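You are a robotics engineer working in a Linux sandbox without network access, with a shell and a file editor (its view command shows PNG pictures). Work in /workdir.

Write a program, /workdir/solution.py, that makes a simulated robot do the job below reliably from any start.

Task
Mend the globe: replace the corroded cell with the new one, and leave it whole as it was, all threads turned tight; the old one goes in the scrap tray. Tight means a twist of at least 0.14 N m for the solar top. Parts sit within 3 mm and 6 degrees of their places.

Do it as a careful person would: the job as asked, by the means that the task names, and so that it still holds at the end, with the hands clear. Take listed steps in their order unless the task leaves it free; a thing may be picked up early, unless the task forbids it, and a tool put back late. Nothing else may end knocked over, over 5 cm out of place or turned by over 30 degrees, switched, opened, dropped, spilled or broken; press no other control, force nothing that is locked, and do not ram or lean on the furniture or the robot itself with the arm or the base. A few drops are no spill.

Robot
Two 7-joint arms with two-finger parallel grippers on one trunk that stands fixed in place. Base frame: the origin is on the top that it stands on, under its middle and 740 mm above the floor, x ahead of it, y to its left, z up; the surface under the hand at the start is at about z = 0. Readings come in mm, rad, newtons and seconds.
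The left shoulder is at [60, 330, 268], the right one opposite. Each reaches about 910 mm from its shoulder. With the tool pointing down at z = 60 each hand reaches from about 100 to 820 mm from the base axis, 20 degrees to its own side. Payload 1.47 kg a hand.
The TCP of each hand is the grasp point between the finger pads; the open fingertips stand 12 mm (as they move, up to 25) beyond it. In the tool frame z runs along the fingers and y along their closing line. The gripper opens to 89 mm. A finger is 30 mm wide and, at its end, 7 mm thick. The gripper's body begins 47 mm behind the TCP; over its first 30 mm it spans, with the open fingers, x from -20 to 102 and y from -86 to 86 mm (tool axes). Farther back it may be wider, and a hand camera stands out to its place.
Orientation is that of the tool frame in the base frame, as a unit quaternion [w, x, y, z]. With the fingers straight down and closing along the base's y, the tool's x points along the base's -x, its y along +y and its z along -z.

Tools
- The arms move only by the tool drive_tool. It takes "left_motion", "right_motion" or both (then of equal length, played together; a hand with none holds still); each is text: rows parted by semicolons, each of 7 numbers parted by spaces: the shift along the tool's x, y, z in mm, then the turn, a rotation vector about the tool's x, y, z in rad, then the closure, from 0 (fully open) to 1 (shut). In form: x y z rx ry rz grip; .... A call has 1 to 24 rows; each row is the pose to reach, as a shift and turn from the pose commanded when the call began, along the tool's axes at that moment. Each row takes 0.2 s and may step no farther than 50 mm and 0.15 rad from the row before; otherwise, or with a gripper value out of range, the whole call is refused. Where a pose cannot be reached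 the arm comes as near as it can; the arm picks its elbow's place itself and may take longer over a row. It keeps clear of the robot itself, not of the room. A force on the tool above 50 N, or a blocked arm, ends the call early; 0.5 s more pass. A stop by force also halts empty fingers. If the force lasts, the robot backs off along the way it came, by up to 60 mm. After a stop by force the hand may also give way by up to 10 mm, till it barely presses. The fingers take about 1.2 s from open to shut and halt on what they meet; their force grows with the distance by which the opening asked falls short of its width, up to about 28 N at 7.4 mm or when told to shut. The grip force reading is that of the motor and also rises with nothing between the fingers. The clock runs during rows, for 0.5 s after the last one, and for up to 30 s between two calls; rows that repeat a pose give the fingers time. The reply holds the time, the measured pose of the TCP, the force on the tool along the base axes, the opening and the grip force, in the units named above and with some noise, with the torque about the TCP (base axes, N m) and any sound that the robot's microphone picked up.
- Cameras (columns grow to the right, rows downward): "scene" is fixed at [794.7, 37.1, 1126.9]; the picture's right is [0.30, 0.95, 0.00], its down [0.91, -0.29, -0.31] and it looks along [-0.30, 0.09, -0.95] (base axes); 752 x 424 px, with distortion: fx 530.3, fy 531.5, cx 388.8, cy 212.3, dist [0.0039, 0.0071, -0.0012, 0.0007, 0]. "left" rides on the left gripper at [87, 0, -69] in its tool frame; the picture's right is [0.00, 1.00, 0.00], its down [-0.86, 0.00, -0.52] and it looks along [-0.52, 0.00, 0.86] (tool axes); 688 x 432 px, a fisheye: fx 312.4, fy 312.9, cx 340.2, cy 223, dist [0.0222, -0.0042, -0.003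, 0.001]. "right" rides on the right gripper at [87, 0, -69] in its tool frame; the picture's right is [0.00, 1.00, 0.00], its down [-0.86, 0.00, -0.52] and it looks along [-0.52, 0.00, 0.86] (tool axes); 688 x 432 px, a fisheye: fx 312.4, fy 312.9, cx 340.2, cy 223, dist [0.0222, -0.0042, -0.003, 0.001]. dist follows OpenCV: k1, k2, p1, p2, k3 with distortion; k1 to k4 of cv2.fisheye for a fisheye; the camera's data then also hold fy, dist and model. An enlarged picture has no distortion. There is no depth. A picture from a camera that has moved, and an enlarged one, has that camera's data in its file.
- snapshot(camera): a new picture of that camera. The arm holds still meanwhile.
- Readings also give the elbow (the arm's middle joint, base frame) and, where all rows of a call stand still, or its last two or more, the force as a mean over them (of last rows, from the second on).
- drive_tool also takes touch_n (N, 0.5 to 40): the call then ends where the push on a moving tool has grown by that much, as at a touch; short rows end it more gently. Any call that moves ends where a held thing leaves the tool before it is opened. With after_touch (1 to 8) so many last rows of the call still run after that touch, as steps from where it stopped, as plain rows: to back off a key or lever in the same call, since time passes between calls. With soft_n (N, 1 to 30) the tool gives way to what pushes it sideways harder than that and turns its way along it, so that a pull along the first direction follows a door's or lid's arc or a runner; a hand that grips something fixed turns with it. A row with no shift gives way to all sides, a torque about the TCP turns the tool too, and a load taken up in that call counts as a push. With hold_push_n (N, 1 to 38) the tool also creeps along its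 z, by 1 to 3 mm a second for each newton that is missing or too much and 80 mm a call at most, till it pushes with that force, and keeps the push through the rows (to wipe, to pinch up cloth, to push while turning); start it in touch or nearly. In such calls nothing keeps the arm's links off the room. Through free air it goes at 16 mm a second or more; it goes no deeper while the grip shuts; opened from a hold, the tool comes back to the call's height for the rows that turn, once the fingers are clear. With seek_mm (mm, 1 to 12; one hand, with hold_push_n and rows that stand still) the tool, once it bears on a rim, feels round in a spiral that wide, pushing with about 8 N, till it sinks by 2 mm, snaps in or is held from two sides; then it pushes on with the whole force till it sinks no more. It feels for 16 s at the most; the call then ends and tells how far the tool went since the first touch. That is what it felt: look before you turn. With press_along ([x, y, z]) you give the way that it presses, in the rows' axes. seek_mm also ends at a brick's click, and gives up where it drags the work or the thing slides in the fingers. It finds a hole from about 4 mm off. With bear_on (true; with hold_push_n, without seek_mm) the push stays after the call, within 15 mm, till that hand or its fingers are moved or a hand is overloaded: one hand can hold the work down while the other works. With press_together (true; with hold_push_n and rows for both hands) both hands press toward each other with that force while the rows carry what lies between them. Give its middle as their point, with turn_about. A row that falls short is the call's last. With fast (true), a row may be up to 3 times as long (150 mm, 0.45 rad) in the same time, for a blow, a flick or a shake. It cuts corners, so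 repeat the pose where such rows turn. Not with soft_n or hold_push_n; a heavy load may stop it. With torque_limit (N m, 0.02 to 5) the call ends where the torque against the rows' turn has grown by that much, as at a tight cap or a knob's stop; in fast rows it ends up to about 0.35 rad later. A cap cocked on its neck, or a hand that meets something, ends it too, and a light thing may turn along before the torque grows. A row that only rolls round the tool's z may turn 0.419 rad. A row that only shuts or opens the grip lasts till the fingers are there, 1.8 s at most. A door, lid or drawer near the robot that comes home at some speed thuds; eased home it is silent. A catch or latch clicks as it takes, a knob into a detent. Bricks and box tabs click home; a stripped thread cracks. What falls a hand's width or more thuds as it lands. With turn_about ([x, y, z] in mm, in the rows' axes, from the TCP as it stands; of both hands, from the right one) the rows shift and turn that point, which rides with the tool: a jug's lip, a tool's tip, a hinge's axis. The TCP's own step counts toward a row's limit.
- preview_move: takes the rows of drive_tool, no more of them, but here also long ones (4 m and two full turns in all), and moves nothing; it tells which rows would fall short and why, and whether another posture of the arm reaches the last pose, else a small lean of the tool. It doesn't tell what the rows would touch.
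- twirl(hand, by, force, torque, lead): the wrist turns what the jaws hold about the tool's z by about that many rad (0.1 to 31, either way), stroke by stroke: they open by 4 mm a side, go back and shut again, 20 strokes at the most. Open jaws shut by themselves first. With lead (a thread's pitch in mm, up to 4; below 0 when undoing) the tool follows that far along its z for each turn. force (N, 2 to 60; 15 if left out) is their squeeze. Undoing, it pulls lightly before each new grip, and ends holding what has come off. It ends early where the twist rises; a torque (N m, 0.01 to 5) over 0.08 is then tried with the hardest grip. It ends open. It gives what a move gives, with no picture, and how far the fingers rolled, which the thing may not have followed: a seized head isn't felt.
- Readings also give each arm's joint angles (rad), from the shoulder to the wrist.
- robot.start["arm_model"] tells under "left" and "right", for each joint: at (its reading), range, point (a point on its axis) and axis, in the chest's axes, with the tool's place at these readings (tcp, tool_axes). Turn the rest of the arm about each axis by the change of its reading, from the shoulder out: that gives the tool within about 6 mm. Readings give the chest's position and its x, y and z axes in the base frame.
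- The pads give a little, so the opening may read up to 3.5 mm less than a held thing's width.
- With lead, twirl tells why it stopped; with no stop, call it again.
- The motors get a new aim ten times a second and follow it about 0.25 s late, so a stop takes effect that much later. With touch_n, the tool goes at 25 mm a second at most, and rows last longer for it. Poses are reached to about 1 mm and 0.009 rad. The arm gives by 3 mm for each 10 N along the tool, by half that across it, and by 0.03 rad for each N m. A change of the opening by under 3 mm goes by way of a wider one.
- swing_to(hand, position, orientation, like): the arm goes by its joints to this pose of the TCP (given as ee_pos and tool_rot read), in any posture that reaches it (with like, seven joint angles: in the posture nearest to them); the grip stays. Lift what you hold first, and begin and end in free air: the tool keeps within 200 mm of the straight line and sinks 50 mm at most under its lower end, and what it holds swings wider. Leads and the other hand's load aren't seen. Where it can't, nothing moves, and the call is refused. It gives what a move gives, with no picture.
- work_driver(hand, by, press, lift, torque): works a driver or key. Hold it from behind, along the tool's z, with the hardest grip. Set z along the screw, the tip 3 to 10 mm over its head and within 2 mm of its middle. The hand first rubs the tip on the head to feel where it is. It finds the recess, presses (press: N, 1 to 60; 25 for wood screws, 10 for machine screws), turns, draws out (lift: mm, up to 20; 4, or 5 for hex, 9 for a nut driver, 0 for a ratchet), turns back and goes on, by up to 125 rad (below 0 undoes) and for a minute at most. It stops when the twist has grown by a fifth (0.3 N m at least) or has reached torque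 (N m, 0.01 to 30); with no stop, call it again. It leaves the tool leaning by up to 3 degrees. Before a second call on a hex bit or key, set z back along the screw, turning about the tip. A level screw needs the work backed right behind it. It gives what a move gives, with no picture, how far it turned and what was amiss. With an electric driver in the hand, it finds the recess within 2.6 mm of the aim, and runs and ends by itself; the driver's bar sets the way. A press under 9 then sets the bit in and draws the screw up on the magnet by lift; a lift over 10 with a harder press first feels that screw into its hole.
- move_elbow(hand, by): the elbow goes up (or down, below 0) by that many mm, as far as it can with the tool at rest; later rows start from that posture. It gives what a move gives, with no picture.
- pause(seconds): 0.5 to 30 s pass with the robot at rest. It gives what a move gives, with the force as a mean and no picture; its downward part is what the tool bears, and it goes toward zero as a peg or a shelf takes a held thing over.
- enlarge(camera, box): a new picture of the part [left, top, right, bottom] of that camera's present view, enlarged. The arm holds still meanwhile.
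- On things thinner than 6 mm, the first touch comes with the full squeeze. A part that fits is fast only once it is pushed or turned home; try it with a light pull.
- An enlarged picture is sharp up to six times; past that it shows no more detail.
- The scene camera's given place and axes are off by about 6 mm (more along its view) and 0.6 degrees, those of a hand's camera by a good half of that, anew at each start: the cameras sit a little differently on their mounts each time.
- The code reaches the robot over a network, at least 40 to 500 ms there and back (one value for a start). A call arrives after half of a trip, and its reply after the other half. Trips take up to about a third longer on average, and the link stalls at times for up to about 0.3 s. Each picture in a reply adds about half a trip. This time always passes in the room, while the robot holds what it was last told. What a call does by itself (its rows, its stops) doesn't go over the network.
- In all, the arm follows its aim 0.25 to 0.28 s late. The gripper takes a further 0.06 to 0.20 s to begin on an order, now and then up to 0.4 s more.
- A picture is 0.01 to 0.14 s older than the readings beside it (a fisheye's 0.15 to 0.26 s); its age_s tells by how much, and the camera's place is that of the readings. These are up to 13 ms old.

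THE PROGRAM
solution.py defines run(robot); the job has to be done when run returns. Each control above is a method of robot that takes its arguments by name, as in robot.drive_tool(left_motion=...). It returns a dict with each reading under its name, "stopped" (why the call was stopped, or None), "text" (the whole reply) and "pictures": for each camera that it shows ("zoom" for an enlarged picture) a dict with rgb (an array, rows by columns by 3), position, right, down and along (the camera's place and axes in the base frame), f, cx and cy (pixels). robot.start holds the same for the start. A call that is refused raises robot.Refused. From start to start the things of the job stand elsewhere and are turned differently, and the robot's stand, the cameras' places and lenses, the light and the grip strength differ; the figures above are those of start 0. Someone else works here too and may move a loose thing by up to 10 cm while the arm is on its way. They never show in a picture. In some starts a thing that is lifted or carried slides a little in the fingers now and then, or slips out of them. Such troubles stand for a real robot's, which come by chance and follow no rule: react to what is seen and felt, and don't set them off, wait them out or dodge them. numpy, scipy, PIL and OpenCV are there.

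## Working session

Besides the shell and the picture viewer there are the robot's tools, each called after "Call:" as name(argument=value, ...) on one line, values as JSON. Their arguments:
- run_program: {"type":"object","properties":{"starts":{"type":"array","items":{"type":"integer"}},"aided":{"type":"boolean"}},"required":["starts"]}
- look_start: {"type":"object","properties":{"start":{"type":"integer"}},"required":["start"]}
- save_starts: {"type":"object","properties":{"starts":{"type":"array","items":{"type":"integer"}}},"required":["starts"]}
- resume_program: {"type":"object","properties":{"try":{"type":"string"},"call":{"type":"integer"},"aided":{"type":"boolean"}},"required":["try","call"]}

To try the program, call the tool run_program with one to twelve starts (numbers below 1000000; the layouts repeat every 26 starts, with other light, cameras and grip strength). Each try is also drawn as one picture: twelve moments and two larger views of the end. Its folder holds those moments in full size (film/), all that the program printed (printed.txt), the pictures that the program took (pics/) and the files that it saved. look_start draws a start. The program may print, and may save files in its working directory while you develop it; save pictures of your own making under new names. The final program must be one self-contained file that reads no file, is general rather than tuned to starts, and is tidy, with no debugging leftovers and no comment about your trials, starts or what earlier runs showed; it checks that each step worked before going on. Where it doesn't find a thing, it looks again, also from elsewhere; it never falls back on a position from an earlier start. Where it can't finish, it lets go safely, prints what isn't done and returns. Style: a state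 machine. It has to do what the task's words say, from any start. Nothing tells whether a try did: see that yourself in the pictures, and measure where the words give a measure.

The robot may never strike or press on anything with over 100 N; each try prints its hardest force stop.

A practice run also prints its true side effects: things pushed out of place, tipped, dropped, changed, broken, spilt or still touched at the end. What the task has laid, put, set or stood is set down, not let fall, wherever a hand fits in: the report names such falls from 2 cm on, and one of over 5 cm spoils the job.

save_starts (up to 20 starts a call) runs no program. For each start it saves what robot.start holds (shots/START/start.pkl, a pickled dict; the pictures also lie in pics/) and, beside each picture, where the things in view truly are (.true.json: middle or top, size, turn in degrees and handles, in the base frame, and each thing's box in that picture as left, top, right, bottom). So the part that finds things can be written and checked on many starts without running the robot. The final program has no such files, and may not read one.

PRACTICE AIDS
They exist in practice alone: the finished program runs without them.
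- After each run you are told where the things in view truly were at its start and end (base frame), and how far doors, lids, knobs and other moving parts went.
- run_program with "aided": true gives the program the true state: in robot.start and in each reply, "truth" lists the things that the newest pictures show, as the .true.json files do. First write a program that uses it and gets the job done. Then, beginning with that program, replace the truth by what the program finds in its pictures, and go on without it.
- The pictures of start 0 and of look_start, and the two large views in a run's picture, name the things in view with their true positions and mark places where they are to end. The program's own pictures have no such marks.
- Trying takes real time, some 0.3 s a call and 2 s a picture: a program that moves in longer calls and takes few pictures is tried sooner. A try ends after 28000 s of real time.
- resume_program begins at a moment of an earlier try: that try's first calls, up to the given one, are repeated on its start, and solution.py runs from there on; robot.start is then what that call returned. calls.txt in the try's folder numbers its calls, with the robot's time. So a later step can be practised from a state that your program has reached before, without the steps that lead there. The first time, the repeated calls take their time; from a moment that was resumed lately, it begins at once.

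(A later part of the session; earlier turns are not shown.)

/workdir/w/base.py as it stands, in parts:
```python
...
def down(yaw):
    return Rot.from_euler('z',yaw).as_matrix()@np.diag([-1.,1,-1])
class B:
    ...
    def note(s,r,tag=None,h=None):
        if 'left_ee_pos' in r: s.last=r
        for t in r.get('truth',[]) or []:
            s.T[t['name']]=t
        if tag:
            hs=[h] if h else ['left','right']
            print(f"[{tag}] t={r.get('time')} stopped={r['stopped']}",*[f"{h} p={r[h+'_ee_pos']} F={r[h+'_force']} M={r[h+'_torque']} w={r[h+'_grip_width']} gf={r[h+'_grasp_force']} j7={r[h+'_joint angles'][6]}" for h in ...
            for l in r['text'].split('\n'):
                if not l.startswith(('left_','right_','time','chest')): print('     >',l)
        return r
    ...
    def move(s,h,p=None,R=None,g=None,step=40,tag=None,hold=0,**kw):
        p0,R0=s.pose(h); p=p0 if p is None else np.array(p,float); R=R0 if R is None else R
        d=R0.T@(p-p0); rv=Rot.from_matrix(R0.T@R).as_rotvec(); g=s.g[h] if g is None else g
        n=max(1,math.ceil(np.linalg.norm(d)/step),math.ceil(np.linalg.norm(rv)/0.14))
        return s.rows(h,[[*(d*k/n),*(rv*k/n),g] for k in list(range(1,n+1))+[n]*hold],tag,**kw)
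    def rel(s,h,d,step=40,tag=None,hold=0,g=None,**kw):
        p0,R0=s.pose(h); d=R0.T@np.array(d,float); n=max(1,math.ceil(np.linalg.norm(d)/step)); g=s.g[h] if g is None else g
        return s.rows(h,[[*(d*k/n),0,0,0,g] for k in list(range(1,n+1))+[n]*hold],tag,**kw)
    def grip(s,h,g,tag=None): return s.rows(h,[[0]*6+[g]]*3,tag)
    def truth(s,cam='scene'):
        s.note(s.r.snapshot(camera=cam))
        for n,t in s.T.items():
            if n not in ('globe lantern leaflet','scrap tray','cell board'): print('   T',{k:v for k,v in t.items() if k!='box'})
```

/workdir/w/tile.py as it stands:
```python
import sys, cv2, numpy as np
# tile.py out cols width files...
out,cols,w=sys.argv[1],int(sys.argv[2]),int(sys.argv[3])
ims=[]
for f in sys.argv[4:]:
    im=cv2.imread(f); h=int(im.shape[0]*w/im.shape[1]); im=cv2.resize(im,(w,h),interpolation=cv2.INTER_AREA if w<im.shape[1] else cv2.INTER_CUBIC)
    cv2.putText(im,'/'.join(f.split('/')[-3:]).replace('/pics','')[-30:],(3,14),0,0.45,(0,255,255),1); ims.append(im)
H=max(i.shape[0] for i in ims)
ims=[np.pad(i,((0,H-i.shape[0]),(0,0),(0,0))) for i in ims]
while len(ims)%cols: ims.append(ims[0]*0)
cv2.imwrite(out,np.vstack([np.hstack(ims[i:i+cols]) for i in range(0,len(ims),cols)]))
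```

View /workdir/w/t.png

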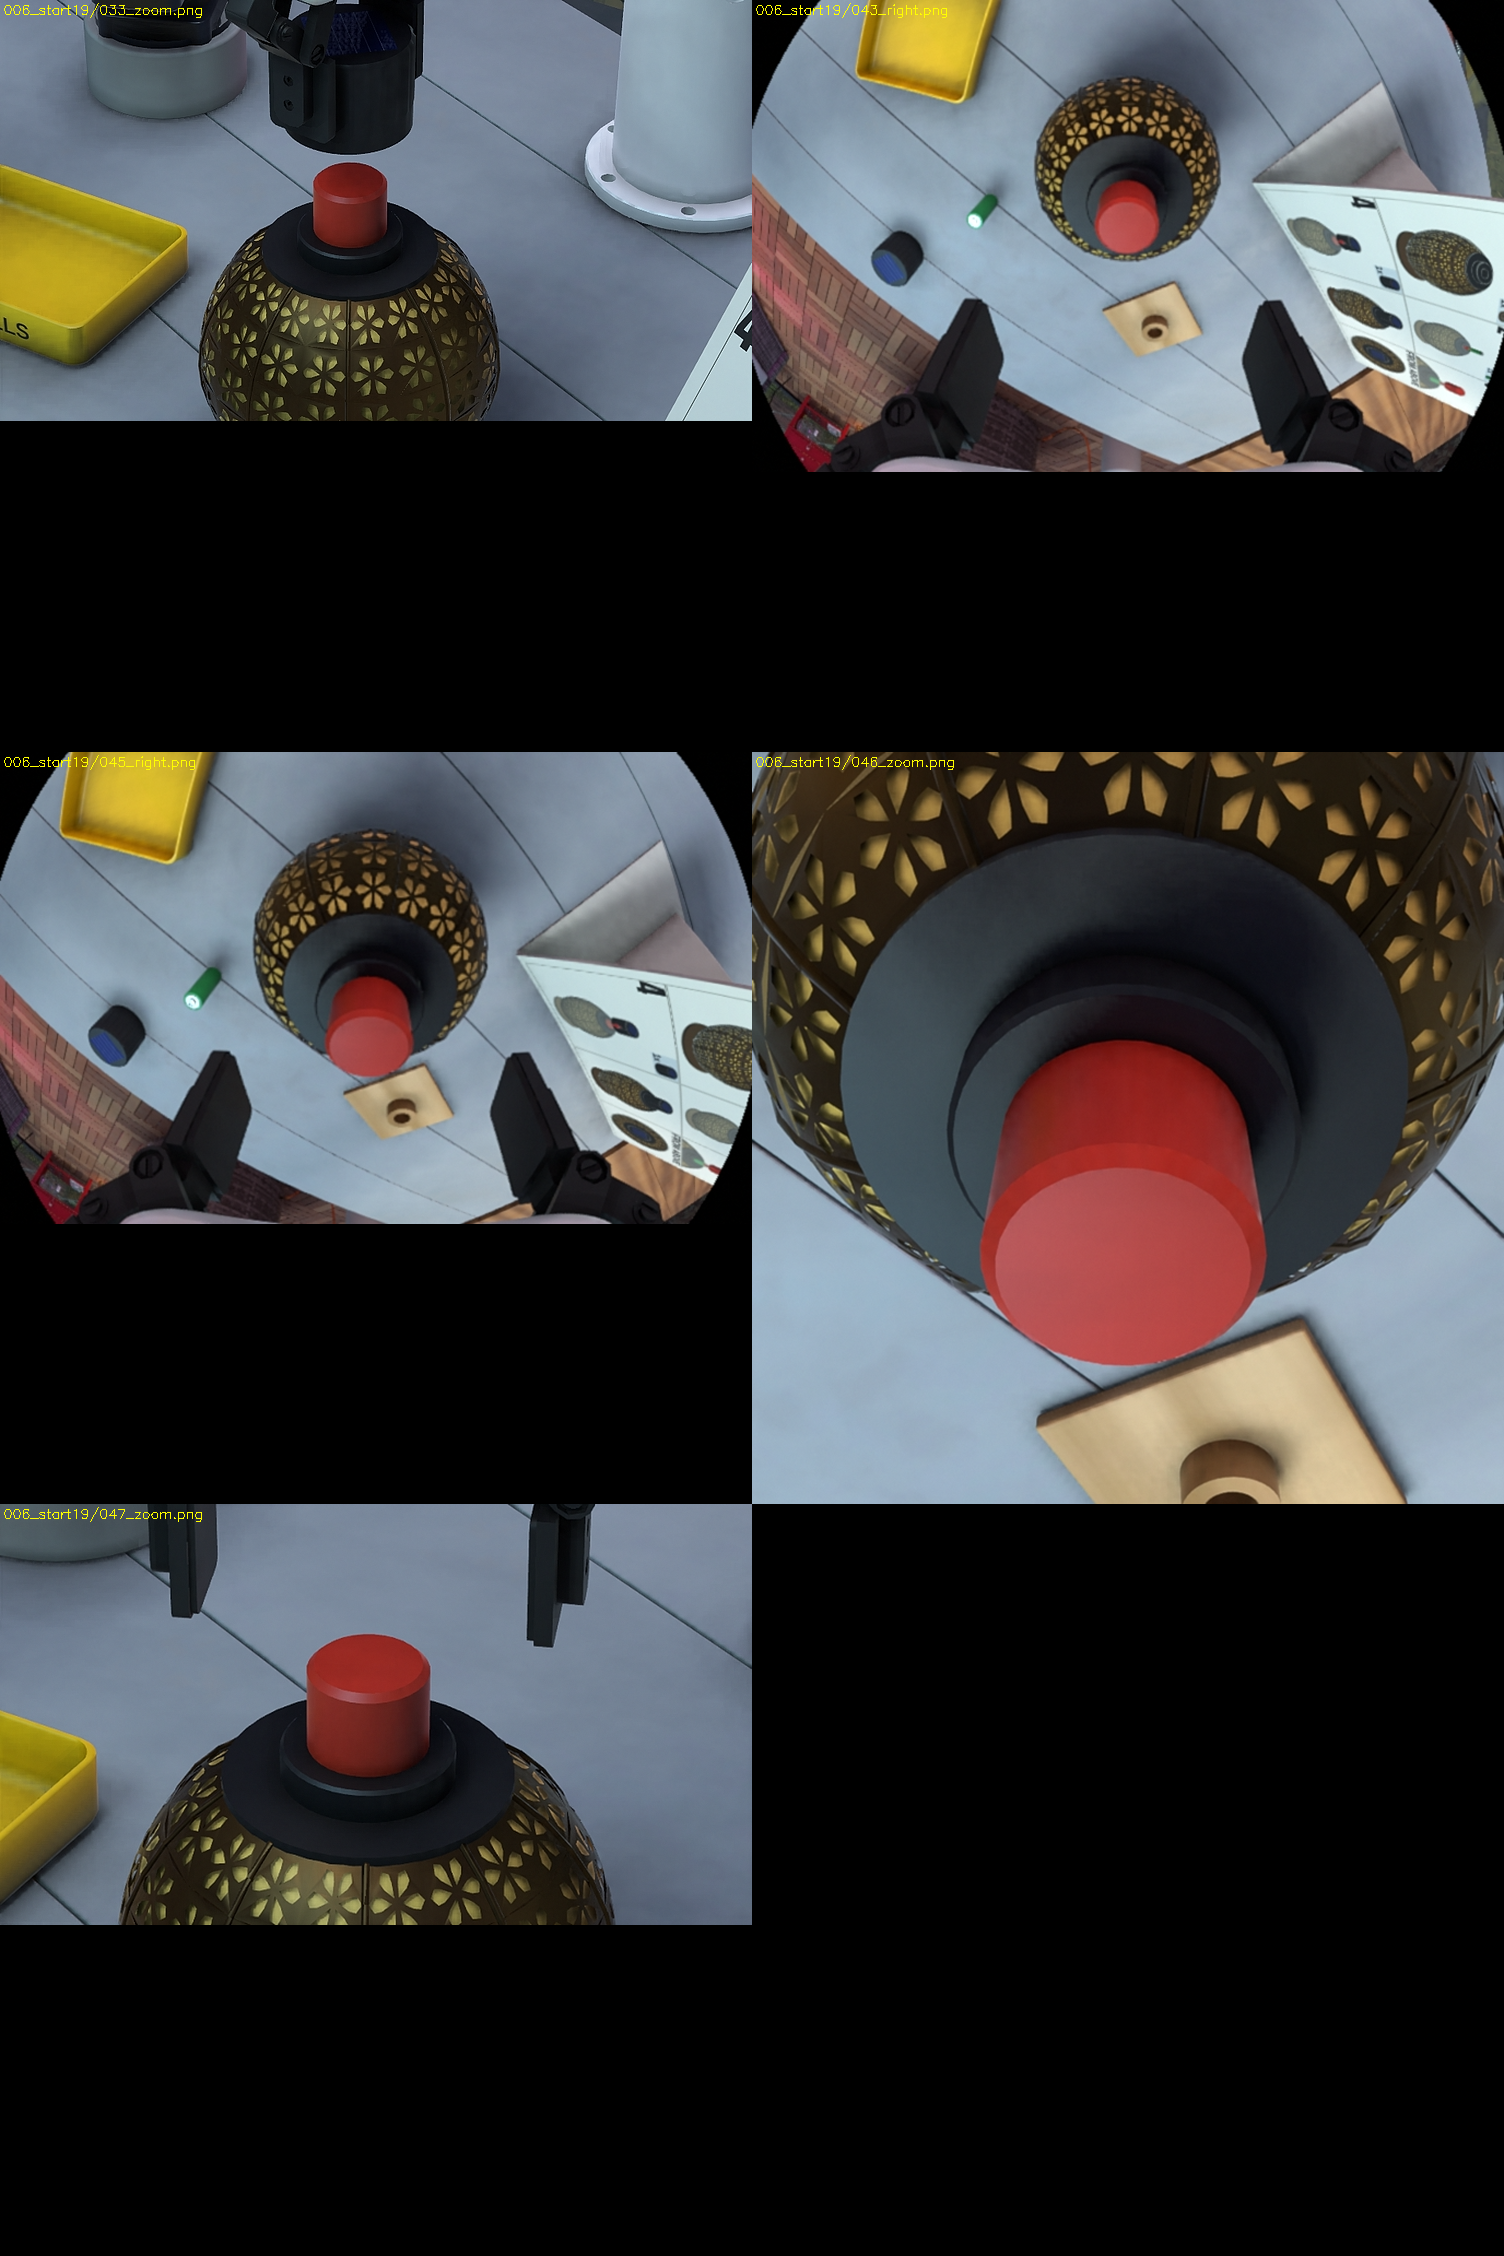

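```bash
cd /workdir; python3 - <<'E'
s=open('w/base.py').read()
s=s.replace("if not l.startswith(('left_','right_','time','chest')): print","if not l.startswith(('left_','right_','time','chest','stopped','left joints','right joints')): print")
s=s.replace("""        for n,t in s.T.items():
            if n not in ('globe lantern leaflet','scrap tray','cell board'): print('   T',{k:v for k,v in t.items() if k!='box'})""","""        print('   T',' | '.join(f"{n} {t['centre']} y{t['yaw']} t{t['tilt']}" for n,t in s.T.items() if n not in ('globe lantern leaflet','scrap tray','cell board')))""")
s=s.replace("stopped={r['stopped']}","{(r['stopped'] or '')[:70]}")
open('w/base.py','w').write(s)
E
cat w/base.py - > solution.py <<'E'
def run(robot):
    b=B(robot); h='right'
    b.move(h,[358,172,171],down(0),tag='down',hold=2)
    b.grip(h,1,'grip')
    b.truth()
    for k in range(12):
        b.rel(h,[0,0,1.0],hold=2,tag='pull')
    b.truth()
    b.rel(h,[0,0,50],step=10,hold=2,tag='pull')
    b.truth()
    robot.enlarge(camera='scene',box=[340,135,440,215])
    b.move(h,[560,-40,240],tag='over')
    b.move(h,[560,-40,45],tag='over')
    b.rel(h,[0,0,-30],step=3,touch_n=3,tag='touch')
    b.grip(h,0,'open')
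    b.rel(h,[0,0,200])
    b.move(h,[358,172,200],down(0),tag='above')
    b.truth(h)
    robot.enlarge(camera=h,box=[220,160,460,310])
    robot.enlarge(camera='scene',box=[350,155,420,215])
    print(b.T)
E
cat > w/last.sh <<'E'
cd /workdir; d=$(ls -d runs/* | tail -1); echo $d; cat $d/printed.txt
E
```

```text
(no output)
```

Call:
resume_program(try="runs/006_start19", call=35, aided=true)

```text
start 19: the program ran to its end; ended at 134 s after 28 calls; force stops 0; side effects: none; picture: runs/007_start19/film.png
truly, at the start (base frame, mm): globe lantern middle [358.0, 172.0, 72.0], turned 48.0 degrees; new cell middle [415.0, 22.0, 25.0], turned 175.0 degrees; solar top middle [358.0, 172.0, 156.0], turned 48.0 degrees; scrap tray top [229.0, -24.0, 4.0], turned 69.0 degrees; scrap tray middle [229.0, -24.0, 14.0], turned 69.0 degrees; globe lantern leaflet middle [485.0, 513.0, 133.0], turned 42.0 degrees
truly, at the end (base frame, mm): globe lantern middle [358.0, 172.0, 72.0], turned 48.0 degrees; new cell middle [415.0, 22.0, 25.0], turned 175.0 degrees; contact cap middle [558.0, -40.0, 13.0], turned 48.0 degrees; solar top middle [480.0, -119.0, 22.0], turned -69.0 degrees; corroded cell middle [358.0, 172.0, 139.0], turned 48.0 degrees; scrap tray top [229.0, -24.0, 4.0], turned 69.0 degrees; cell board middle [587.0, 208.0, 12.0], turned 27.0 degrees; scrap tray middle [229.0, -24.0, 14.0], turned 69.0 degrees; globe lantern leaflet middle [485.0, 513.0, 133.0], turned 42.0 degrees
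 22.0] y-69.0 t0 | corroded cell [358.0, 172.0, 139.0] y48.0 t0
[pull] t=119.1  right p=[359.8, 171.8, 233.9] F=[0.6, -0.6, 0.2] M=[0.02, -0.02, -0.01] w=33.7 gf=27.9 j7=-1.67
   T globe lantern [358.0, 172.0, 72.0] y48.0 t0 | new cell [415.0, 22.0, 25.0] y175.0 t0 | contact cap [360.0, 172.0, 220.0] y48.0 t0 | solar top [480.0, -119.0, 22.0] y-69.0 t0 | corroded cell [358.0, 172.0, 139.0] y48.0 t0
[over] t=122.1  right p=[560.5, -38.6, 241.4] F=[0.1, 0.7, 0.3] M=[-0.01, -0.04, -0.01] w=33.7 gf=27.5 j7=-2.154
[over] t=123.8  right p=[559.4, -39.3, 45.1] F=[0.3, -0.3, -0.5] M=[-0.02, 0.0, -0.01] w=33.7 gf=27.9 j7=-2.025
[touch] t=126.3 stopped in row 9 (right hand): the force on the tool changed by as muc right p=[559.2, -40.2, 27.3] F=[-0.4, 0.3, 0.7] M=[-0.01, -0.03, -0.01] w=33.7 gf=28.0 j7=-2.018
[open] t=128.7  right p=[559.0, -40.3, 26.9] F=[-0.5, -0.9, 0.0] M=[0.02, -0.01, 0.02] w=89.0 gf=0.0 j7=-2.018
[above] t=132.9  right p=[360.1, 171.5, 201.2] F=[0.0, -0.2, -0.7] M=[0.01, 0.05, 0.0] w=89.0 gf=0.0 j7=-1.641
   T globe lantern [358.0, 172.0, 72.0] y48.0 t0 | new cell [415.0, 22.0, 25.0] y175.0 t0 | contact cap [558.0, -40.0, 13.0] y48.0 t0 | solar top [480.0, -119.0, 22.0] y-69.0 t0 | corroded cell [358.0, 172.0, 139.0] y48.0 t0
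{'globe lantern': {'name': 'globe lantern', 'centre': [358.0, 172.0, 72.0], 'size': [143.0, 143.0, 144.0], 'yaw': 48.0, 'tilt': 0, 'foot_top_z': [0.0, 144.0]}, 'new cell': {'name': 'new cell', 'centre': [415.0, 22.0, 25.0], 'size': [18.0, 18.0, 50.0], 'yaw': 175.0, 'tilt': 0, 'foot_top_z': [0.0, 50.0]}, 'contact cap': {'name': 'contact cap', 'centre': [558.0, -40.0, 13.0], 'size': [34.0, 34.0, 26.0], 'yaw': 48.0, 'tilt': 0, 'foot_top_z': [0.0, 26.0]}, 'solar top': {'name': 'solar top', 'centre': [480.0, -119.0, 22.0], 'size': [58.0, 58.0, 44.0], 'yaw': -69.0, 'tilt': 0, 'foot_top_z': [0.0, 44.0]}, 'scrap tray': {'name': 'scrap tray', 'centre': [229.0, -24.0, 14.0], 'size': [140.0, 110.0, 28.0], 'yaw': 69.0, 'tilt': 0, 'foot_top_z': [0.0, 28.0]}, 'cell board': {'name': 'cell board', 'centre': [587.0, 208.0, 12.0], 'size': [100.0, 100.0, 24.0], 'yaw': 27.0, 'tilt': 0, 'foot_top_z': [0.0, 24.0]}, 'globe lantern leaflet': {'name': 'globe lantern leaflet', 'centre': [485.0, 513.0, 133.0], 'size': [420.0, 193.0, 265.0], 'yaw': 42.0, 'tilt': 0, 'foot_top_z': [0.0, 265.0]}, 'corroded cell': {'name': 'corroded cell', 'centre': [358.0, 172.0, 139.0], 'size': [18.0, 18.0, 50.0], 'yaw': 48.0, 'tilt': 0, 'foot_top_z': [114.0, 164.0]}}
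```

```bash
cd /workdir; sh w/last.sh; d=$(ls -d runs/* | tail -1); python3 w/tile.py w/t.png 2 640 $(ls $d/pics/*.png | grep -v scene)
```

```text
runs/007_start19
[down] t=98.1  right p=[358.4, 171.7, 171.3] F=[-0.2, -0.1, 0.2] M=[0.0, -0.03, 0.01] w=89.0 gf=0.1 j7=-1.621
[grip] t=100.5  right p=[358.5, 171.9, 171.4] F=[0.3, 1.6, 0.5] M=[0.01, 0.04, -0.01] w=33.7 gf=28.0 j7=-1.621
   T globe lantern [358.0, 172.0, 72.0] y48.0 t0 | new cell [415.0, 22.0, 25.0] y175.0 t0 | contact cap [358.0, 172.0, 157.0] y48.0 t0 | solar top [480.0, -119.0, 22.0] y-69.0 t0
[pull] t=102.1  right p=[358.5, 171.9, 171.4] F=[-0.6, 1.2, -5.0] M=[0.04, -0.04, 0.0] w=33.7 gf=27.9 j7=-1.621
[pull] t=103.4  right p=[358.6, 172.2, 174.6] F=[-0.3, 0.0, 0.2] M=[0.0, 0.02, 0.03] w=33.7 gf=28.1 j7=-1.625
     > heard: pop
[pull] t=104.7  right p=[358.5, 171.4, 174.6] F=[-0.4, 0.3, -1.2] M=[-0.05, -0.05, 0.01] w=33.7 gf=27.8 j7=-1.625
[pull] t=106.0  right p=[358.6, 171.5, 175.6] F=[-1.3, 0.0, -1.6] M=[0.01, -0.06, 0.0] w=33.7 gf=27.9 j7=-1.625
[pull] t=107.3  right p=[358.6, 171.4, 177.3] F=[0.6, -0.3, 0.0] M=[-0.03, 0.01, 0.02] w=33.7 gf=27.6 j7=-1.627
[pull] t=108.6  right p=[359.3, 172.2, 178.6] F=[-0.9, -0.1, -0.3] M=[-0.01, -0.02, 0.04] w=33.7 gf=28.0 j7=-1.628
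[pull] t=109.9  right p=[359.2, 172.1, 179.5] F=[-0.1, 0.2, -0.7] M=[0.0, 0.01, 0.01] w=33.7 gf=27.4 j7=-1.63
[pull] t=111.2  right p=[359.1, 171.9, 180.4] F=[0.4, -0.2, -0.5] M=[-0.01, -0.02, 0.03] w=33.7 gf=28.2 j7=-1.63
[pull] t=112.6  right p=[359.1, 172.0, 181.4] F=[-0.2, 0.5, 0.3] M=[-0.01, -0.03, -0.01] w=33.7 gf=28.0 j7=-1.63
[pull] t=113.9  right p=[359.3, 172.0, 182.3] F=[-0.1, -0.5, -1.1] M=[0.01, -0.02, 0.0] w=33.7 gf=27.5 j7=-1.632
[pull] t=115.2  right p=[359.1, 171.9, 183.1] F=[-0.8, 0.7, 0.5] M=[0.01, 0.04, -0.01] w=33.7 gf=27.9 j7=-1.632
[pull] t=116.5  right p=[358.9, 171.8, 184.2] F=[-0.2, 0.0, -0.3] M=[0.04, 0.01, -0.01] w=33.7 gf=28.0 j7=-1.632
   T globe lantern [358.0, 172.0, 72.0] y48.0 t0 | new cell [415.0, 22.0, 25.0] y175.0 t0 | contact cap [359.0, 172.0, 170.0] y48.0 t0 | solar top [480.0, -119.0, 22.0] y-69.0 t0 | corroded cell [358.0, 172.0, 139.0] y48.0 t0
[pull] t=119.1  right p=[359.8, 171.8, 233.9] F=[0.6, -0.6, 0.2] M=[0.02, -0.02, -0.01] w=33.7 gf=27.9 j7=-1.67
   T globe lantern [358.0, 172.0, 72.0] y48.0 t0 | new cell [415.0, 22.0, 25.0] y175.0 t0 | contact cap [360.0, 172.0, 220.0] y48.0 t0 | solar top [480.0, -119.0, 22.0] y-69.0 t0 | corroded cell [358.0, 172.0, 139.0] y48.0 t0
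[over] t=122.1  right p=[560.5, -38.6, 241.4] F=[0.1, 0.7, 0.3] M=[-0.01, -0.04, -0.01] w=33.7 gf=27.5 j7=-2.154
[over] t=123.8  right p=[559.4, -39.3, 45.1] F=[0.3, -0.3, -0.5] M=[-0.02, 0.0, -0.01] w=33.7 gf=27.9 j7=-2.025
[touch] t=126.3 stopped in row 9 (right hand): the force on the tool changed by as muc right p=[559.2, -40.2, 27.3] F=[-0.4, 0.3, 0.7] M=[-0.01, -0.03, -0.01] w=33.7 gf=28.0 j7=-2.018
[open] t=128.7  right p=[559.0, -40.3, 26.9] F=[-0.5, -0.9, 0.0] M=[0.02, -0.01, 0.02] w=89.0 gf=0.0 j7=-2.018
[above] t=132.9  right p=[360.1, 171.5, 201.2] F=[0.0, -0.2, -0.7] M=[0.01, 0.05, 0.0] w=89.0 gf=0.0 j7=-1.641
   T globe lantern [358.0, 172.0, 72.0] y48.0 t0 | new cell [415.0, 22.0, 25.0] y175.0 t0 | contact cap [558.0, -40.0, 13.0] y48.0 t0 | solar top [480.0, -119.0, 22.0] y-69.0 t0 | corroded cell [358.0, 172.0, 139.0] y48.0 t0
{'globe lantern': {'name': 'globe lantern', 'centre': [358.0, 172.0, 72.0], 'size': [143.0, 143.0, 144.0], 'yaw': 48.0, 'tilt': 0, 'foot_top_z': [0.0, 144.0]}, 'new cell': {'name': 'new cell', 'centre': [415.0, 22.0, 25.0], 'size': [18.0, 18.0, 50.0], 'yaw': 175.0, 'tilt': 0, 'foot_top_z': [0.0, 50.0]}, 'contact cap': {'name': 'contact cap', 'centre': [558.0, -40.0, 13.0], 'size': [34.0, 34.0, 26.0], 'yaw': 48.0, 'tilt': 0, 'foot_top_z': [0.0, 26.0]}, 'solar top': {'name': 'solar top', 'centre': [480.0, -119.0, 22.0], 'size': [58.0, 58.0, 44.0], 'yaw': -69.0, 'tilt': 0, 'foot_top_z': [0.0, 44.0]}, 'scrap tray': {'name': 'scrap tray', 'centre': [229.0, -24.0, 14.0], 'size': [140.0, 110.0, 28.0], 'yaw': 69.0, 'tilt': 0, 'foot_top_z': [0.0, 28.0]}, 'cell board': {'name': 'cell board', 'centre': [587.0, 208.0, 12.0], 'size': [100.0, 100.0, 24.0], 'yaw': 27.0, 'tilt': 0, 'foot_top_z': [0.0, 24.0]}, 'globe lantern leaflet': {'name': 'globe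 lantern leaflet', 'centre': [485.0, 513.0, 133.0], 'size': [420.0, 193.0, 265.0], 'yaw': 42.0, 'tilt': 0, 'foot_top_z': [0.0, 265.0]}, 'corroded cell': {'name': 'corroded cell', 'centre': [358.0, 172.0, 139.0], 'size': [18.0, 18.0, 50.0], 'yaw': 48.0, 'tilt': 0, 'foot_top_z': [114.0, 164.0]}}
```

View /workdir/w/t.png

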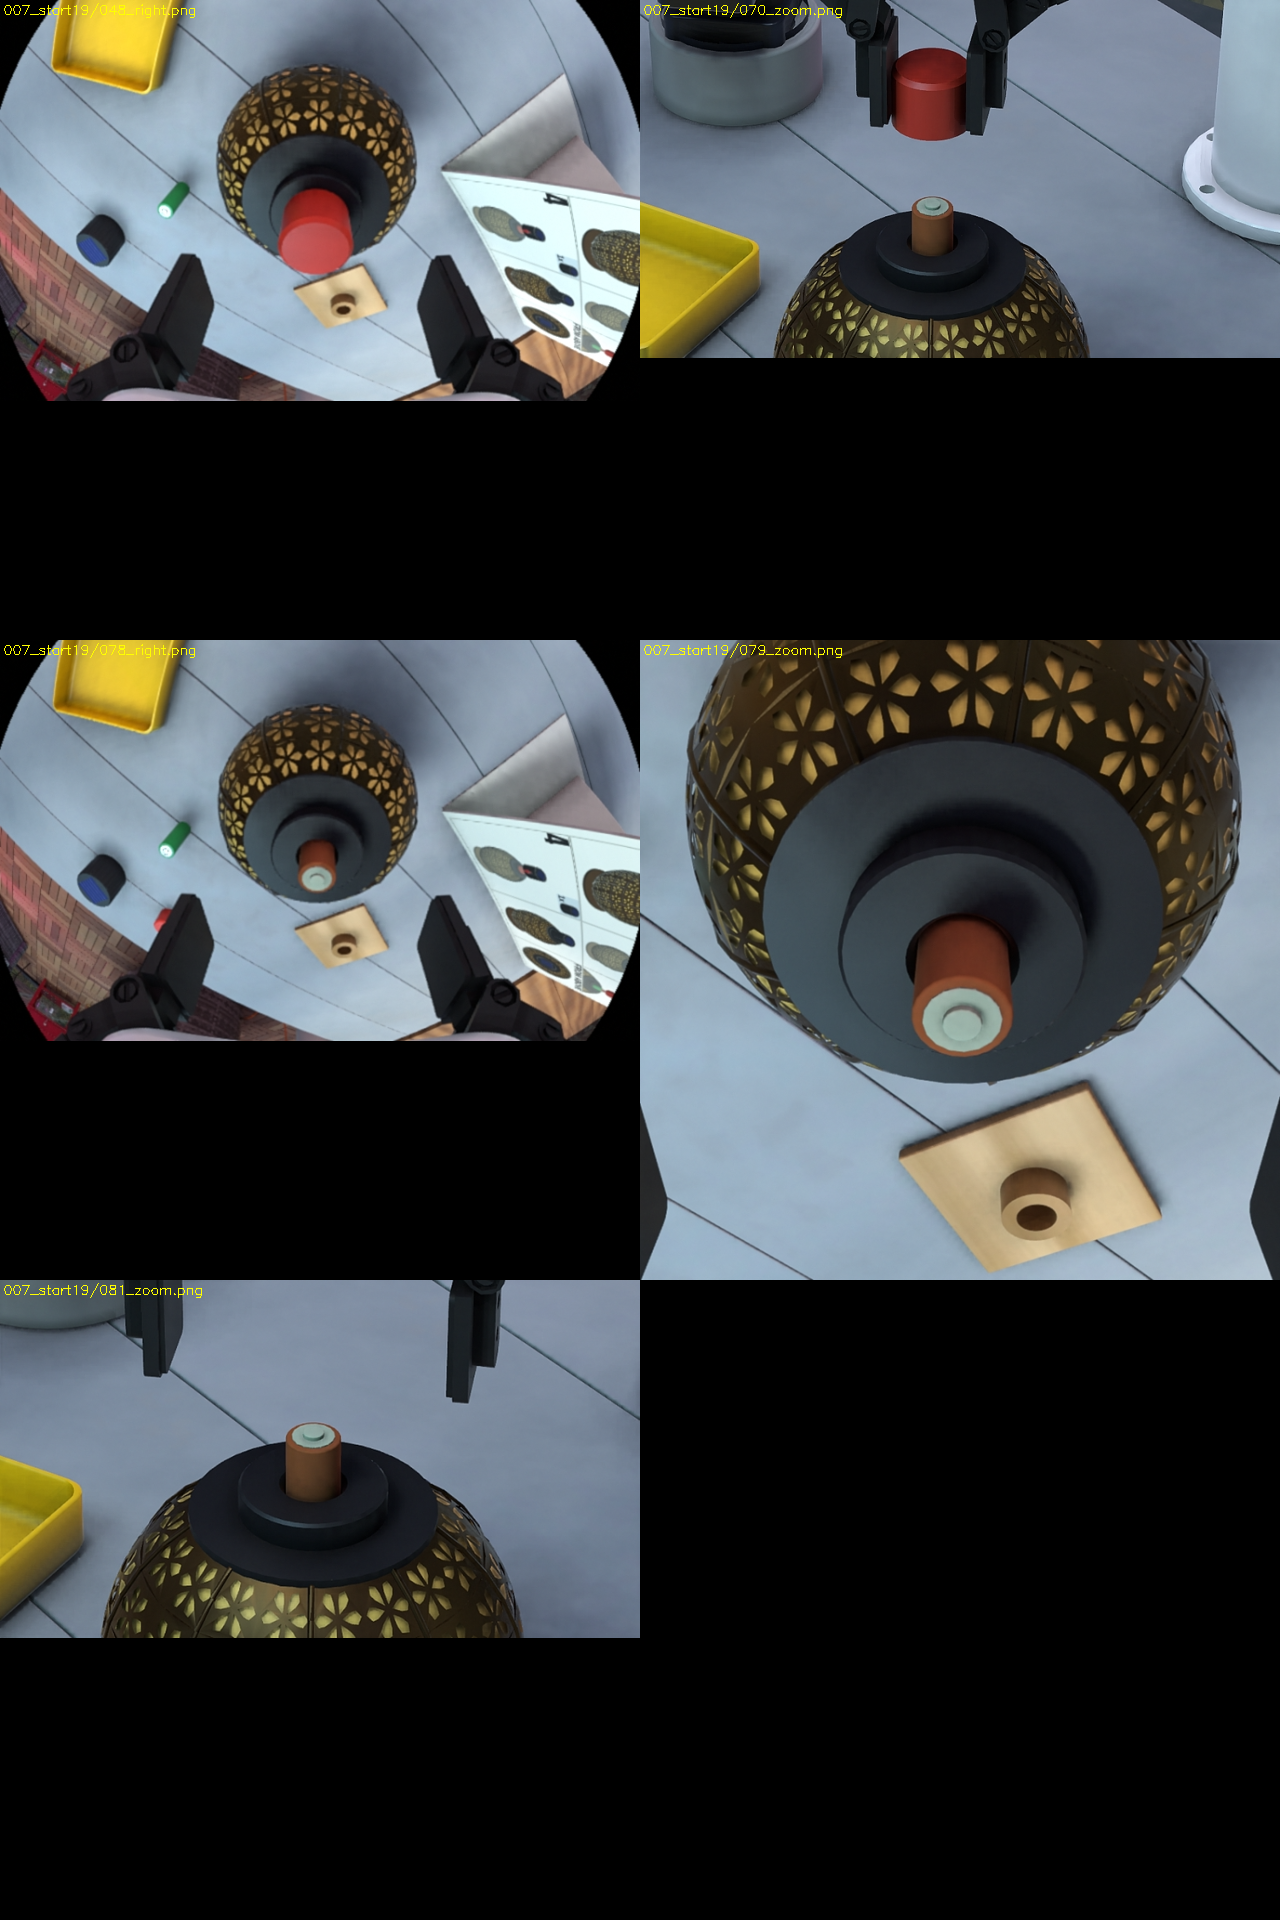

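```bash
cd /workdir; tail -3 runs/007_start19/calls.txt; cat w/base.py - > solution.py <<'E'
def run(robot):
    b=B(robot); h='right'
    def at(p,tag=None):
        b.move(h,p,down(0),hold=1); b.move(h,p,down(0),hold=1,tag=tag)
    b.grip(h,0.5)
    at([358,172,172],'down')
    b.grip(h,1,'grip')
    b.truth(h)
    b.rel(h,[0,0,5],step=2,hold=2,tag='pull')
    b.rel(h,[0,0,50],step=10,hold=2,tag='pull')
    b.truth(h)
    b.move(h,[229,-24,230]); at([229,-24,75])
    b.rel(h,[0,0,-30],step=3,touch_n=3,tag='touch')
    b.grip(h,0.5,'open')
    b.rel(h,[0,0,100])
    at([415,22,130]); b.truth(h)
    at([415,22,58],'down'); b.truth(h)
    b.grip(h,1,'grip'); b.truth(h)
    b.rel(h,[0,0,170])
    at([358,172,212],'over hole'); b.truth(h)
    robot.enlarge(camera=h,box=[220,160,460,310])
    b.rel(h,[0,0,-50],step=3,touch_n=4,tag='touch')
    b.truth(h)
    b.grip(h,0,'open')
    b.rel(h,[0,0,40]); b.truth(h)
    b.move(h,[558,-40,220]); at([558,-40,27.5],'cap'); b.grip(h,1,'grip'); b.truth(h)
    b.rel(h,[0,0,190]); at([358,172,200],'over'); b.truth(h)
    b.rel(h,[0,0,-35],step=2,touch_n=3,tag='touch'); b.truth()
    for k in range(8): b.rel(h,[0,0,-1.0],hold=2,tag='push')
    b.truth()
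E
```

```text
61 133.0 s snapshot
62 133.3 s enlarge
63 133.6 s enlarge
```

Call:
resume_program(try="runs/007_start19", call=62, aided=true)

```text
start 19: the program ran to its end; ended at 204 s after 52 calls; force stops 0; side effects: globe hood is still touched; picture: runs/008_start19/film.png
truly, at the start (base frame, mm): globe lantern middle [358.0, 172.0, 72.0], turned 48.0 degrees; new cell middle [415.0, 22.0, 25.0], turned 175.0 degrees; solar top middle [358.0, 172.0, 156.0], turned 48.0 degrees; scrap tray top [229.0, -24.0, 4.0], turned 69.0 degrees; scrap tray middle [229.0, -24.0, 14.0], turned 69.0 degrees; globe lantern leaflet middle [485.0, 513.0, 133.0], turned 42.0 degrees
truly, at the end (base frame, mm): globe lantern middle [358.0, 172.0, 72.0], turned 48.0 degrees; new cell middle [358.0, 172.0, 139.0], turned 175.0 degrees; contact cap middle [358.0, 172.0, 157.0], turned 47.0 degrees; solar top middle [480.0, -119.0, 22.0], turned -69.0 degrees; corroded cell middle [230.0, -22.0, 29.0], turned 48.0 degrees; scrap tray top [229.0, -24.0, 4.0], turned 69.0 degrees; cell board middle [587.0, 208.0, 12.0], turned 27.0 degrees; scrap tray middle [229.0, -24.0, 14.0], turned 69.0 degrees; globe lantern leaflet middle [485.0, 513.0, 133.0], turned 42.0 degrees
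8.0, 172.0, 139.0] y175.0 t0 | contact cap [558.0, -41.0, 13.0] y48.0 t0 | solar top [480.0, -119.0, 22.0] y-69.0 t0 | corroded cell [230.0, -22.0, 29.0] y48.0 t0
[cap] t=180.8  right p=[558.4, -40.3, 28.3] F=[-0.1, -0.3, 0.1] M=[-0.03, 0.03, 0.02] w=88.6 gf=0.0 j7=-2.016
[grip] t=183.1  right p=[558.4, -39.2, 28.6] F=[0.1, -0.1, -0.2] M=[0.02, 0.01, 0.02] w=33.7 gf=28.2 j7=-2.016
   T globe lantern [358.0, 172.0, 72.0] y48.0 t0 | new cell [358.0, 172.0, 139.0] y175.0 t0 | contact cap [558.0, -39.0, 13.0] y48.0 t0 | solar top [480.0, -119.0, 22.0] y-69.0 t0 | corroded cell [230.0, -22.0, 29.0] y48.0 t0
[over] t=188.7  right p=[358.3, 171.2, 199.1] F=[-0.2, 0.9, 0.5] M=[0.0, 0.02, 0.01] w=33.7 gf=28.1 j7=-1.644
   T globe lantern [358.0, 172.0, 72.0] y48.0 t0 | new cell [358.0, 172.0, 139.0] y175.0 t0 | contact cap [359.0, 171.0, 184.0] y48.0 t0 | solar top [480.0, -119.0, 22.0] y-69.0 t0 | corroded cell [230.0, -22.0, 29.0] y48.0 t0
[touch] t=192.8 stopped in row 15 (right hand): the force on the tool changed by as mu right p=[358.6, 172.2, 173.7] F=[0.0, -0.2, 0.2] M=[-0.01, -0.01, -0.02] w=33.7 gf=27.8 j7=-1.63
   T globe lantern [358.0, 172.0, 72.0] y48.0 t0 | new cell [358.0, 172.0, 139.0] y175.0 t0 | contact cap [359.0, 172.0, 158.0] y48.0 t0 | solar top [480.0, -119.0, 22.0] y-69.0 t0 | corroded cell [230.0, -22.0, 29.0] y48.0 t0
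[push] t=194.4  right p=[358.5, 171.6, 173.5] F=[-0.4, 1.8, 2.0] M=[0.03, 0.0, 0.01] w=33.7 gf=27.7 j7=-1.63
[push] t=195.7  right p=[358.5, 171.7, 173.5] F=[-0.8, 0.4, 4.2] M=[-0.03, 0.0, -0.03] w=33.7 gf=28.0 j7=-1.628
[push] t=197.0  right p=[358.6, 171.6, 173.4] F=[-1.1, 1.2, 5.6] M=[0.01, 0.02, -0.03] w=33.7 gf=27.4 j7=-1.628
[push] t=198.3  right p=[358.6, 172.0, 173.4] F=[-0.7, -1.2, 7.8] M=[-0.04, -0.01, -0.01] w=33.7 gf=27.8 j7=-1.628
[push] t=199.6  right p=[358.6, 172.1, 173.3] F=[-1.5, -1.3, 7.8] M=[0.01, 0.01, 0.0] w=33.7 gf=28.3 j7=-1.628
[push] t=200.9  right p=[358.6, 172.1, 173.3] F=[-0.8, -0.6, 9.7] M=[0.0, 0.0, 0.01] w=33.7 gf=27.7 j7=-1.628
[push] t=202.2  right p=[358.8, 172.6, 173.5] F=[-1.7, -1.4, 10.4] M=[-0.01, 0.02, 0.0] w=33.7 gf=27.9 j7=-1.628
[push] t=203.5  right p=[358.0, 172.2, 172.6] F=[-2.7, -2.7, 12.0] M=[-0.01, 0.05, 0.03] w=33.7 gf=27.6 j7=-1.628
     > heard: snap
   T globe lantern [358.0, 172.0, 72.0] y48.0 t0 | new cell [358.0, 172.0, 139.0] y175.0 t0 | contact cap [358.0, 172.0, 157.0] y47.0 t0 | solar top [480.0, -119.0, 22.0] y-69.0 t0 | corroded cell [230.0, -22.0, 29.0] y48.0 t0
```

```bash
cd /workdir; sh w/last.sh; d=$(ls -d runs/* | tail -1); python3 w/tile.py w/t.png 3 520 $(ls $d/pics/*.png | grep right)
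```

```text
runs/008_start19
[down] t=137.2  right p=[358.4, 172.0, 172.3] F=[-0.3, -0.1, -0.2] M=[-0.01, -0.03, 0.0] w=44.6 gf=0.0 j7=-1.627
[grip] t=139.1  right p=[358.4, 171.9, 172.1] F=[-1.3, -0.1, 0.3] M=[0.0, 0.05, 0.03] w=18.1 gf=28.0 j7=-1.632
   T globe lantern [358.0, 172.0, 72.0] y48.0 t0 | new cell [415.0, 22.0, 25.0] y175.0 t0 | contact cap [558.0, -41.0, 13.0] y48.0 t0 | solar top [480.0, -119.0, 22.0] y-69.0 t0 | corroded cell [359.0, 172.0, 139.0] y48.0 t0
[pull] t=141.2  right p=[358.8, 172.2, 177.1] F=[-3.6, 0.1, -0.6] M=[0.02, 0.11, -0.01] w=18.1 gf=27.8 j7=-1.637
[pull] t=143.5  right p=[360.1, 172.4, 227.7] F=[-1.4, 0.1, -0.3] M=[-0.01, 0.02, -0.03] w=18.1 gf=27.8 j7=-1.674
   T globe lantern [358.0, 172.0, 72.0] y48.0 t0 | new cell [415.0, 22.0, 25.0] y175.0 t0 | contact cap [558.0, -41.0, 13.0] y48.0 t0 | solar top [480.0, -119.0, 22.0] y-69.0 t0 | corroded cell [361.0, 172.0, 195.0] y48.0 t0
[touch] t=150.6 stopped in row 7 (right hand): the force on the tool changed by as muc right p=[228.8, -22.0, 62.0] F=[-0.2, 0.6, 0.9] M=[-0.03, -0.05, 0.01] w=18.1 gf=27.7 j7=-1.361
[open] t=152.5  right p=[228.8, -22.0, 62.0] F=[-0.2, 0.4, -0.3] M=[0.03, -0.02, -0.03] w=44.6 gf=0.1 j7=-1.361
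   T globe lantern [358.0, 172.0, 72.0] y48.0 t0 | new cell [415.0, 22.0, 25.0] y175.0 t0 | contact cap [558.0, -41.0, 13.0] y48.0 t0 | solar top [480.0, -119.0, 22.0] y-69.0 t0 | corroded cell [230.0, -22.0, 29.0] y48.0 t0
[down] t=159.7  right p=[416.2, 22.5, 57.8] F=[-0.4, -0.2, -0.3] M=[-0.01, -0.02, -0.03] w=44.6 gf=0.1 j7=-1.695
   T globe lantern [358.0, 172.0, 72.0] y48.0 t0 | new cell [415.0, 22.0, 25.0] y175.0 t0 | contact cap [558.0, -41.0, 13.0] y48.0 t0 | solar top [480.0, -119.0, 22.0] y-69.0 t0 | corroded cell [230.0, -22.0, 29.0] y48.0 t0
[grip] t=161.9  right p=[416.2, 22.5, 57.8] F=[-0.8, 0.3, -0.4] M=[-0.01, 0.0, 0.0] w=18.0 gf=28.4 j7=-1.695
   T globe lantern [358.0, 172.0, 72.0] y48.0 t0 | new cell [415.0, 22.0, 25.0] y175.0 t0 | contact cap [558.0, -41.0, 13.0] y48.0 t0 | solar top [480.0, -119.0, 22.0] y-69.0 t0 | corroded cell [230.0, -22.0, 29.0] y48.0 t0
[over hole] t=166.9  right p=[357.8, 172.1, 212.5] F=[-0.3, 0.6, 0.6] M=[0.01, 0.02, 0.01] w=18.0 gf=27.4 j7=-1.641
   T globe lantern [358.0, 172.0, 72.0] y48.0 t0 | new cell [357.0, 172.0, 179.0] y175.0 t1 | contact cap [558.0, -41.0, 13.0] y48.0 t0 | solar top [480.0, -119.0, 22.0] y-69.0 t0 | corroded cell [230.0, -22.0, 29.0] y48.0 t0
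[touch] t=171.3 stopped in row 15 (right hand): the force on the tool changed by as mu right p=[359.1, 171.0, 171.9] F=[-0.8, 1.2, 0.7] M=[0.01, 0.01, -0.03] w=18.0 gf=28.2 j7=-1.62
   T globe lantern [358.0, 172.0, 72.0] y48.0 t0 | new cell [358.0, 171.0, 139.0] y175.0 t0 | contact cap [558.0, -41.0, 13.0] y48.0 t0 | solar top [480.0, -119.0, 22.0] y-69.0 t0 | corroded cell [230.0, -22.0, 29.0] y48.0 t0
[open] t=174.0  right p=[359.3, 170.5, 172.0] F=[0.1, -0.3, 0.6] M=[0.01, 0.02, 0.0] w=88.6 gf=0.0 j7=-1.621
   T globe lantern [358.0, 172.0, 72.0] y48.0 t0 | new cell [358.0, 172.0, 139.0] y175.0 t0 | contact cap [558.0, -41.0, 13.0] y48.0 t0 | solar top [480.0, -119.0, 22.0] y-69.0 t0 | corroded cell [230.0, -22.0, 29.0] y48.0 t0
[cap] t=180.8  right p=[558.4, -40.3, 28.3] F=[-0.1, -0.3, 0.1] M=[-0.03, 0.03, 0.02] w=88.6 gf=0.0 j7=-2.016
[grip] t=183.1  right p=[558.4, -39.2, 28.6] F=[0.1, -0.1, -0.2] M=[0.02, 0.01, 0.02] w=33.7 gf=28.2 j7=-2.016
   T globe lantern [358.0, 172.0, 72.0] y48.0 t0 | new cell [358.0, 172.0, 139.0] y175.0 t0 | contact cap [558.0, -39.0, 13.0] y48.0 t0 | solar top [480.0, -119.0, 22.0] y-69.0 t0 | corroded cell [230.0, -22.0, 29.0] y48.0 t0
[over] t=188.7  right p=[358.3, 171.2, 199.1] F=[-0.2, 0.9, 0.5] M=[0.0, 0.02, 0.01] w=33.7 gf=28.1 j7=-1.644
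   T globe lantern [358.0, 172.0, 72.0] y48.0 t0 | new cell [358.0, 172.0, 139.0] y175.0 t0 | contact cap [359.0, 171.0, 184.0] y48.0 t0 | solar top [480.0, -119.0, 22.0] y-69.0 t0 | corroded cell [230.0, -22.0, 29.0] y48.0 t0
[touch] t=192.8 stopped in row 15 (right hand): the force on the tool changed by as mu right p=[358.6, 172.2, 173.7] F=[0.0, -0.2, 0.2] M=[-0.01, -0.01, -0.02] w=33.7 gf=27.8 j7=-1.63
   T globe lantern [358.0, 172.0, 72.0] y48.0 t0 | new cell [358.0, 172.0, 139.0] y175.0 t0 | contact cap [359.0, 172.0, 158.0] y48.0 t0 | solar top [480.0, -119.0, 22.0] y-69.0 t0 | corroded cell [230.0, -22.0, 29.0] y48.0 t0
[push] t=194.4  right p=[358.5, 171.6, 173.5] F=[-0.4, 1.8, 2.0] M=[0.03, 0.0, 0.01] w=33.7 gf=27.7 j7=-1.63
[push] t=195.7  right p=[358.5, 171.7, 173.5] F=[-0.8, 0.4, 4.2] M=[-0.03, 0.0, -0.03] w=33.7 gf=28.0 j7=-1.628
[push] t=197.0  right p=[358.6, 171.6, 173.4] F=[-1.1, 1.2, 5.6] M=[0.01, 0.02, -0.03] w=33.7 gf=27.4 j7=-1.628
[push] t=198.3  right p=[358.6, 172.0, 173.4] F=[-0.7, -1.2, 7.8] M=[-0.04, -0.01, -0.01] w=33.7 gf=27.8 j7=-1.628
[push] t=199.6  right p=[358.6, 172.1, 173.3] F=[-1.5, -1.3, 7.8] M=[0.01, 0.01, 0.0] w=33.7 gf=28.3 j7=-1.628
[push] t=200.9  right p=[358.6, 172.1, 173.3] F=[-0.8, -0.6, 9.7] M=[0.0, 0.0, 0.01] w=33.7 gf=27.7 j7=-1.628
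[push] t=202.2  right p=[358.8, 172.6, 173.5] F=[-1.7, -1.4, 10.4] M=[-0.01, 0.02, 0.0] w=33.7 gf=27.9 j7=-1.628
[push] t=203.5  right p=[358.0, 172.2, 172.6] F=[-2.7, -2.7, 12.0] M=[-0.01, 0.05, 0.03] w=33.7 gf=27.6 j7=-1.628
     > heard: snap
   T globe lantern [358.0, 172.0, 72.0] y48.0 t0 | new cell [358.0, 172.0, 139.0] y175.0 t0 | contact cap [358.0, 172.0, 157.0] y47.0 t0 | solar top [480.0, -119.0, 22.0] y-69.0 t0 | corroded cell [230.0, -22.0, 29.0] y48.0 t0
```

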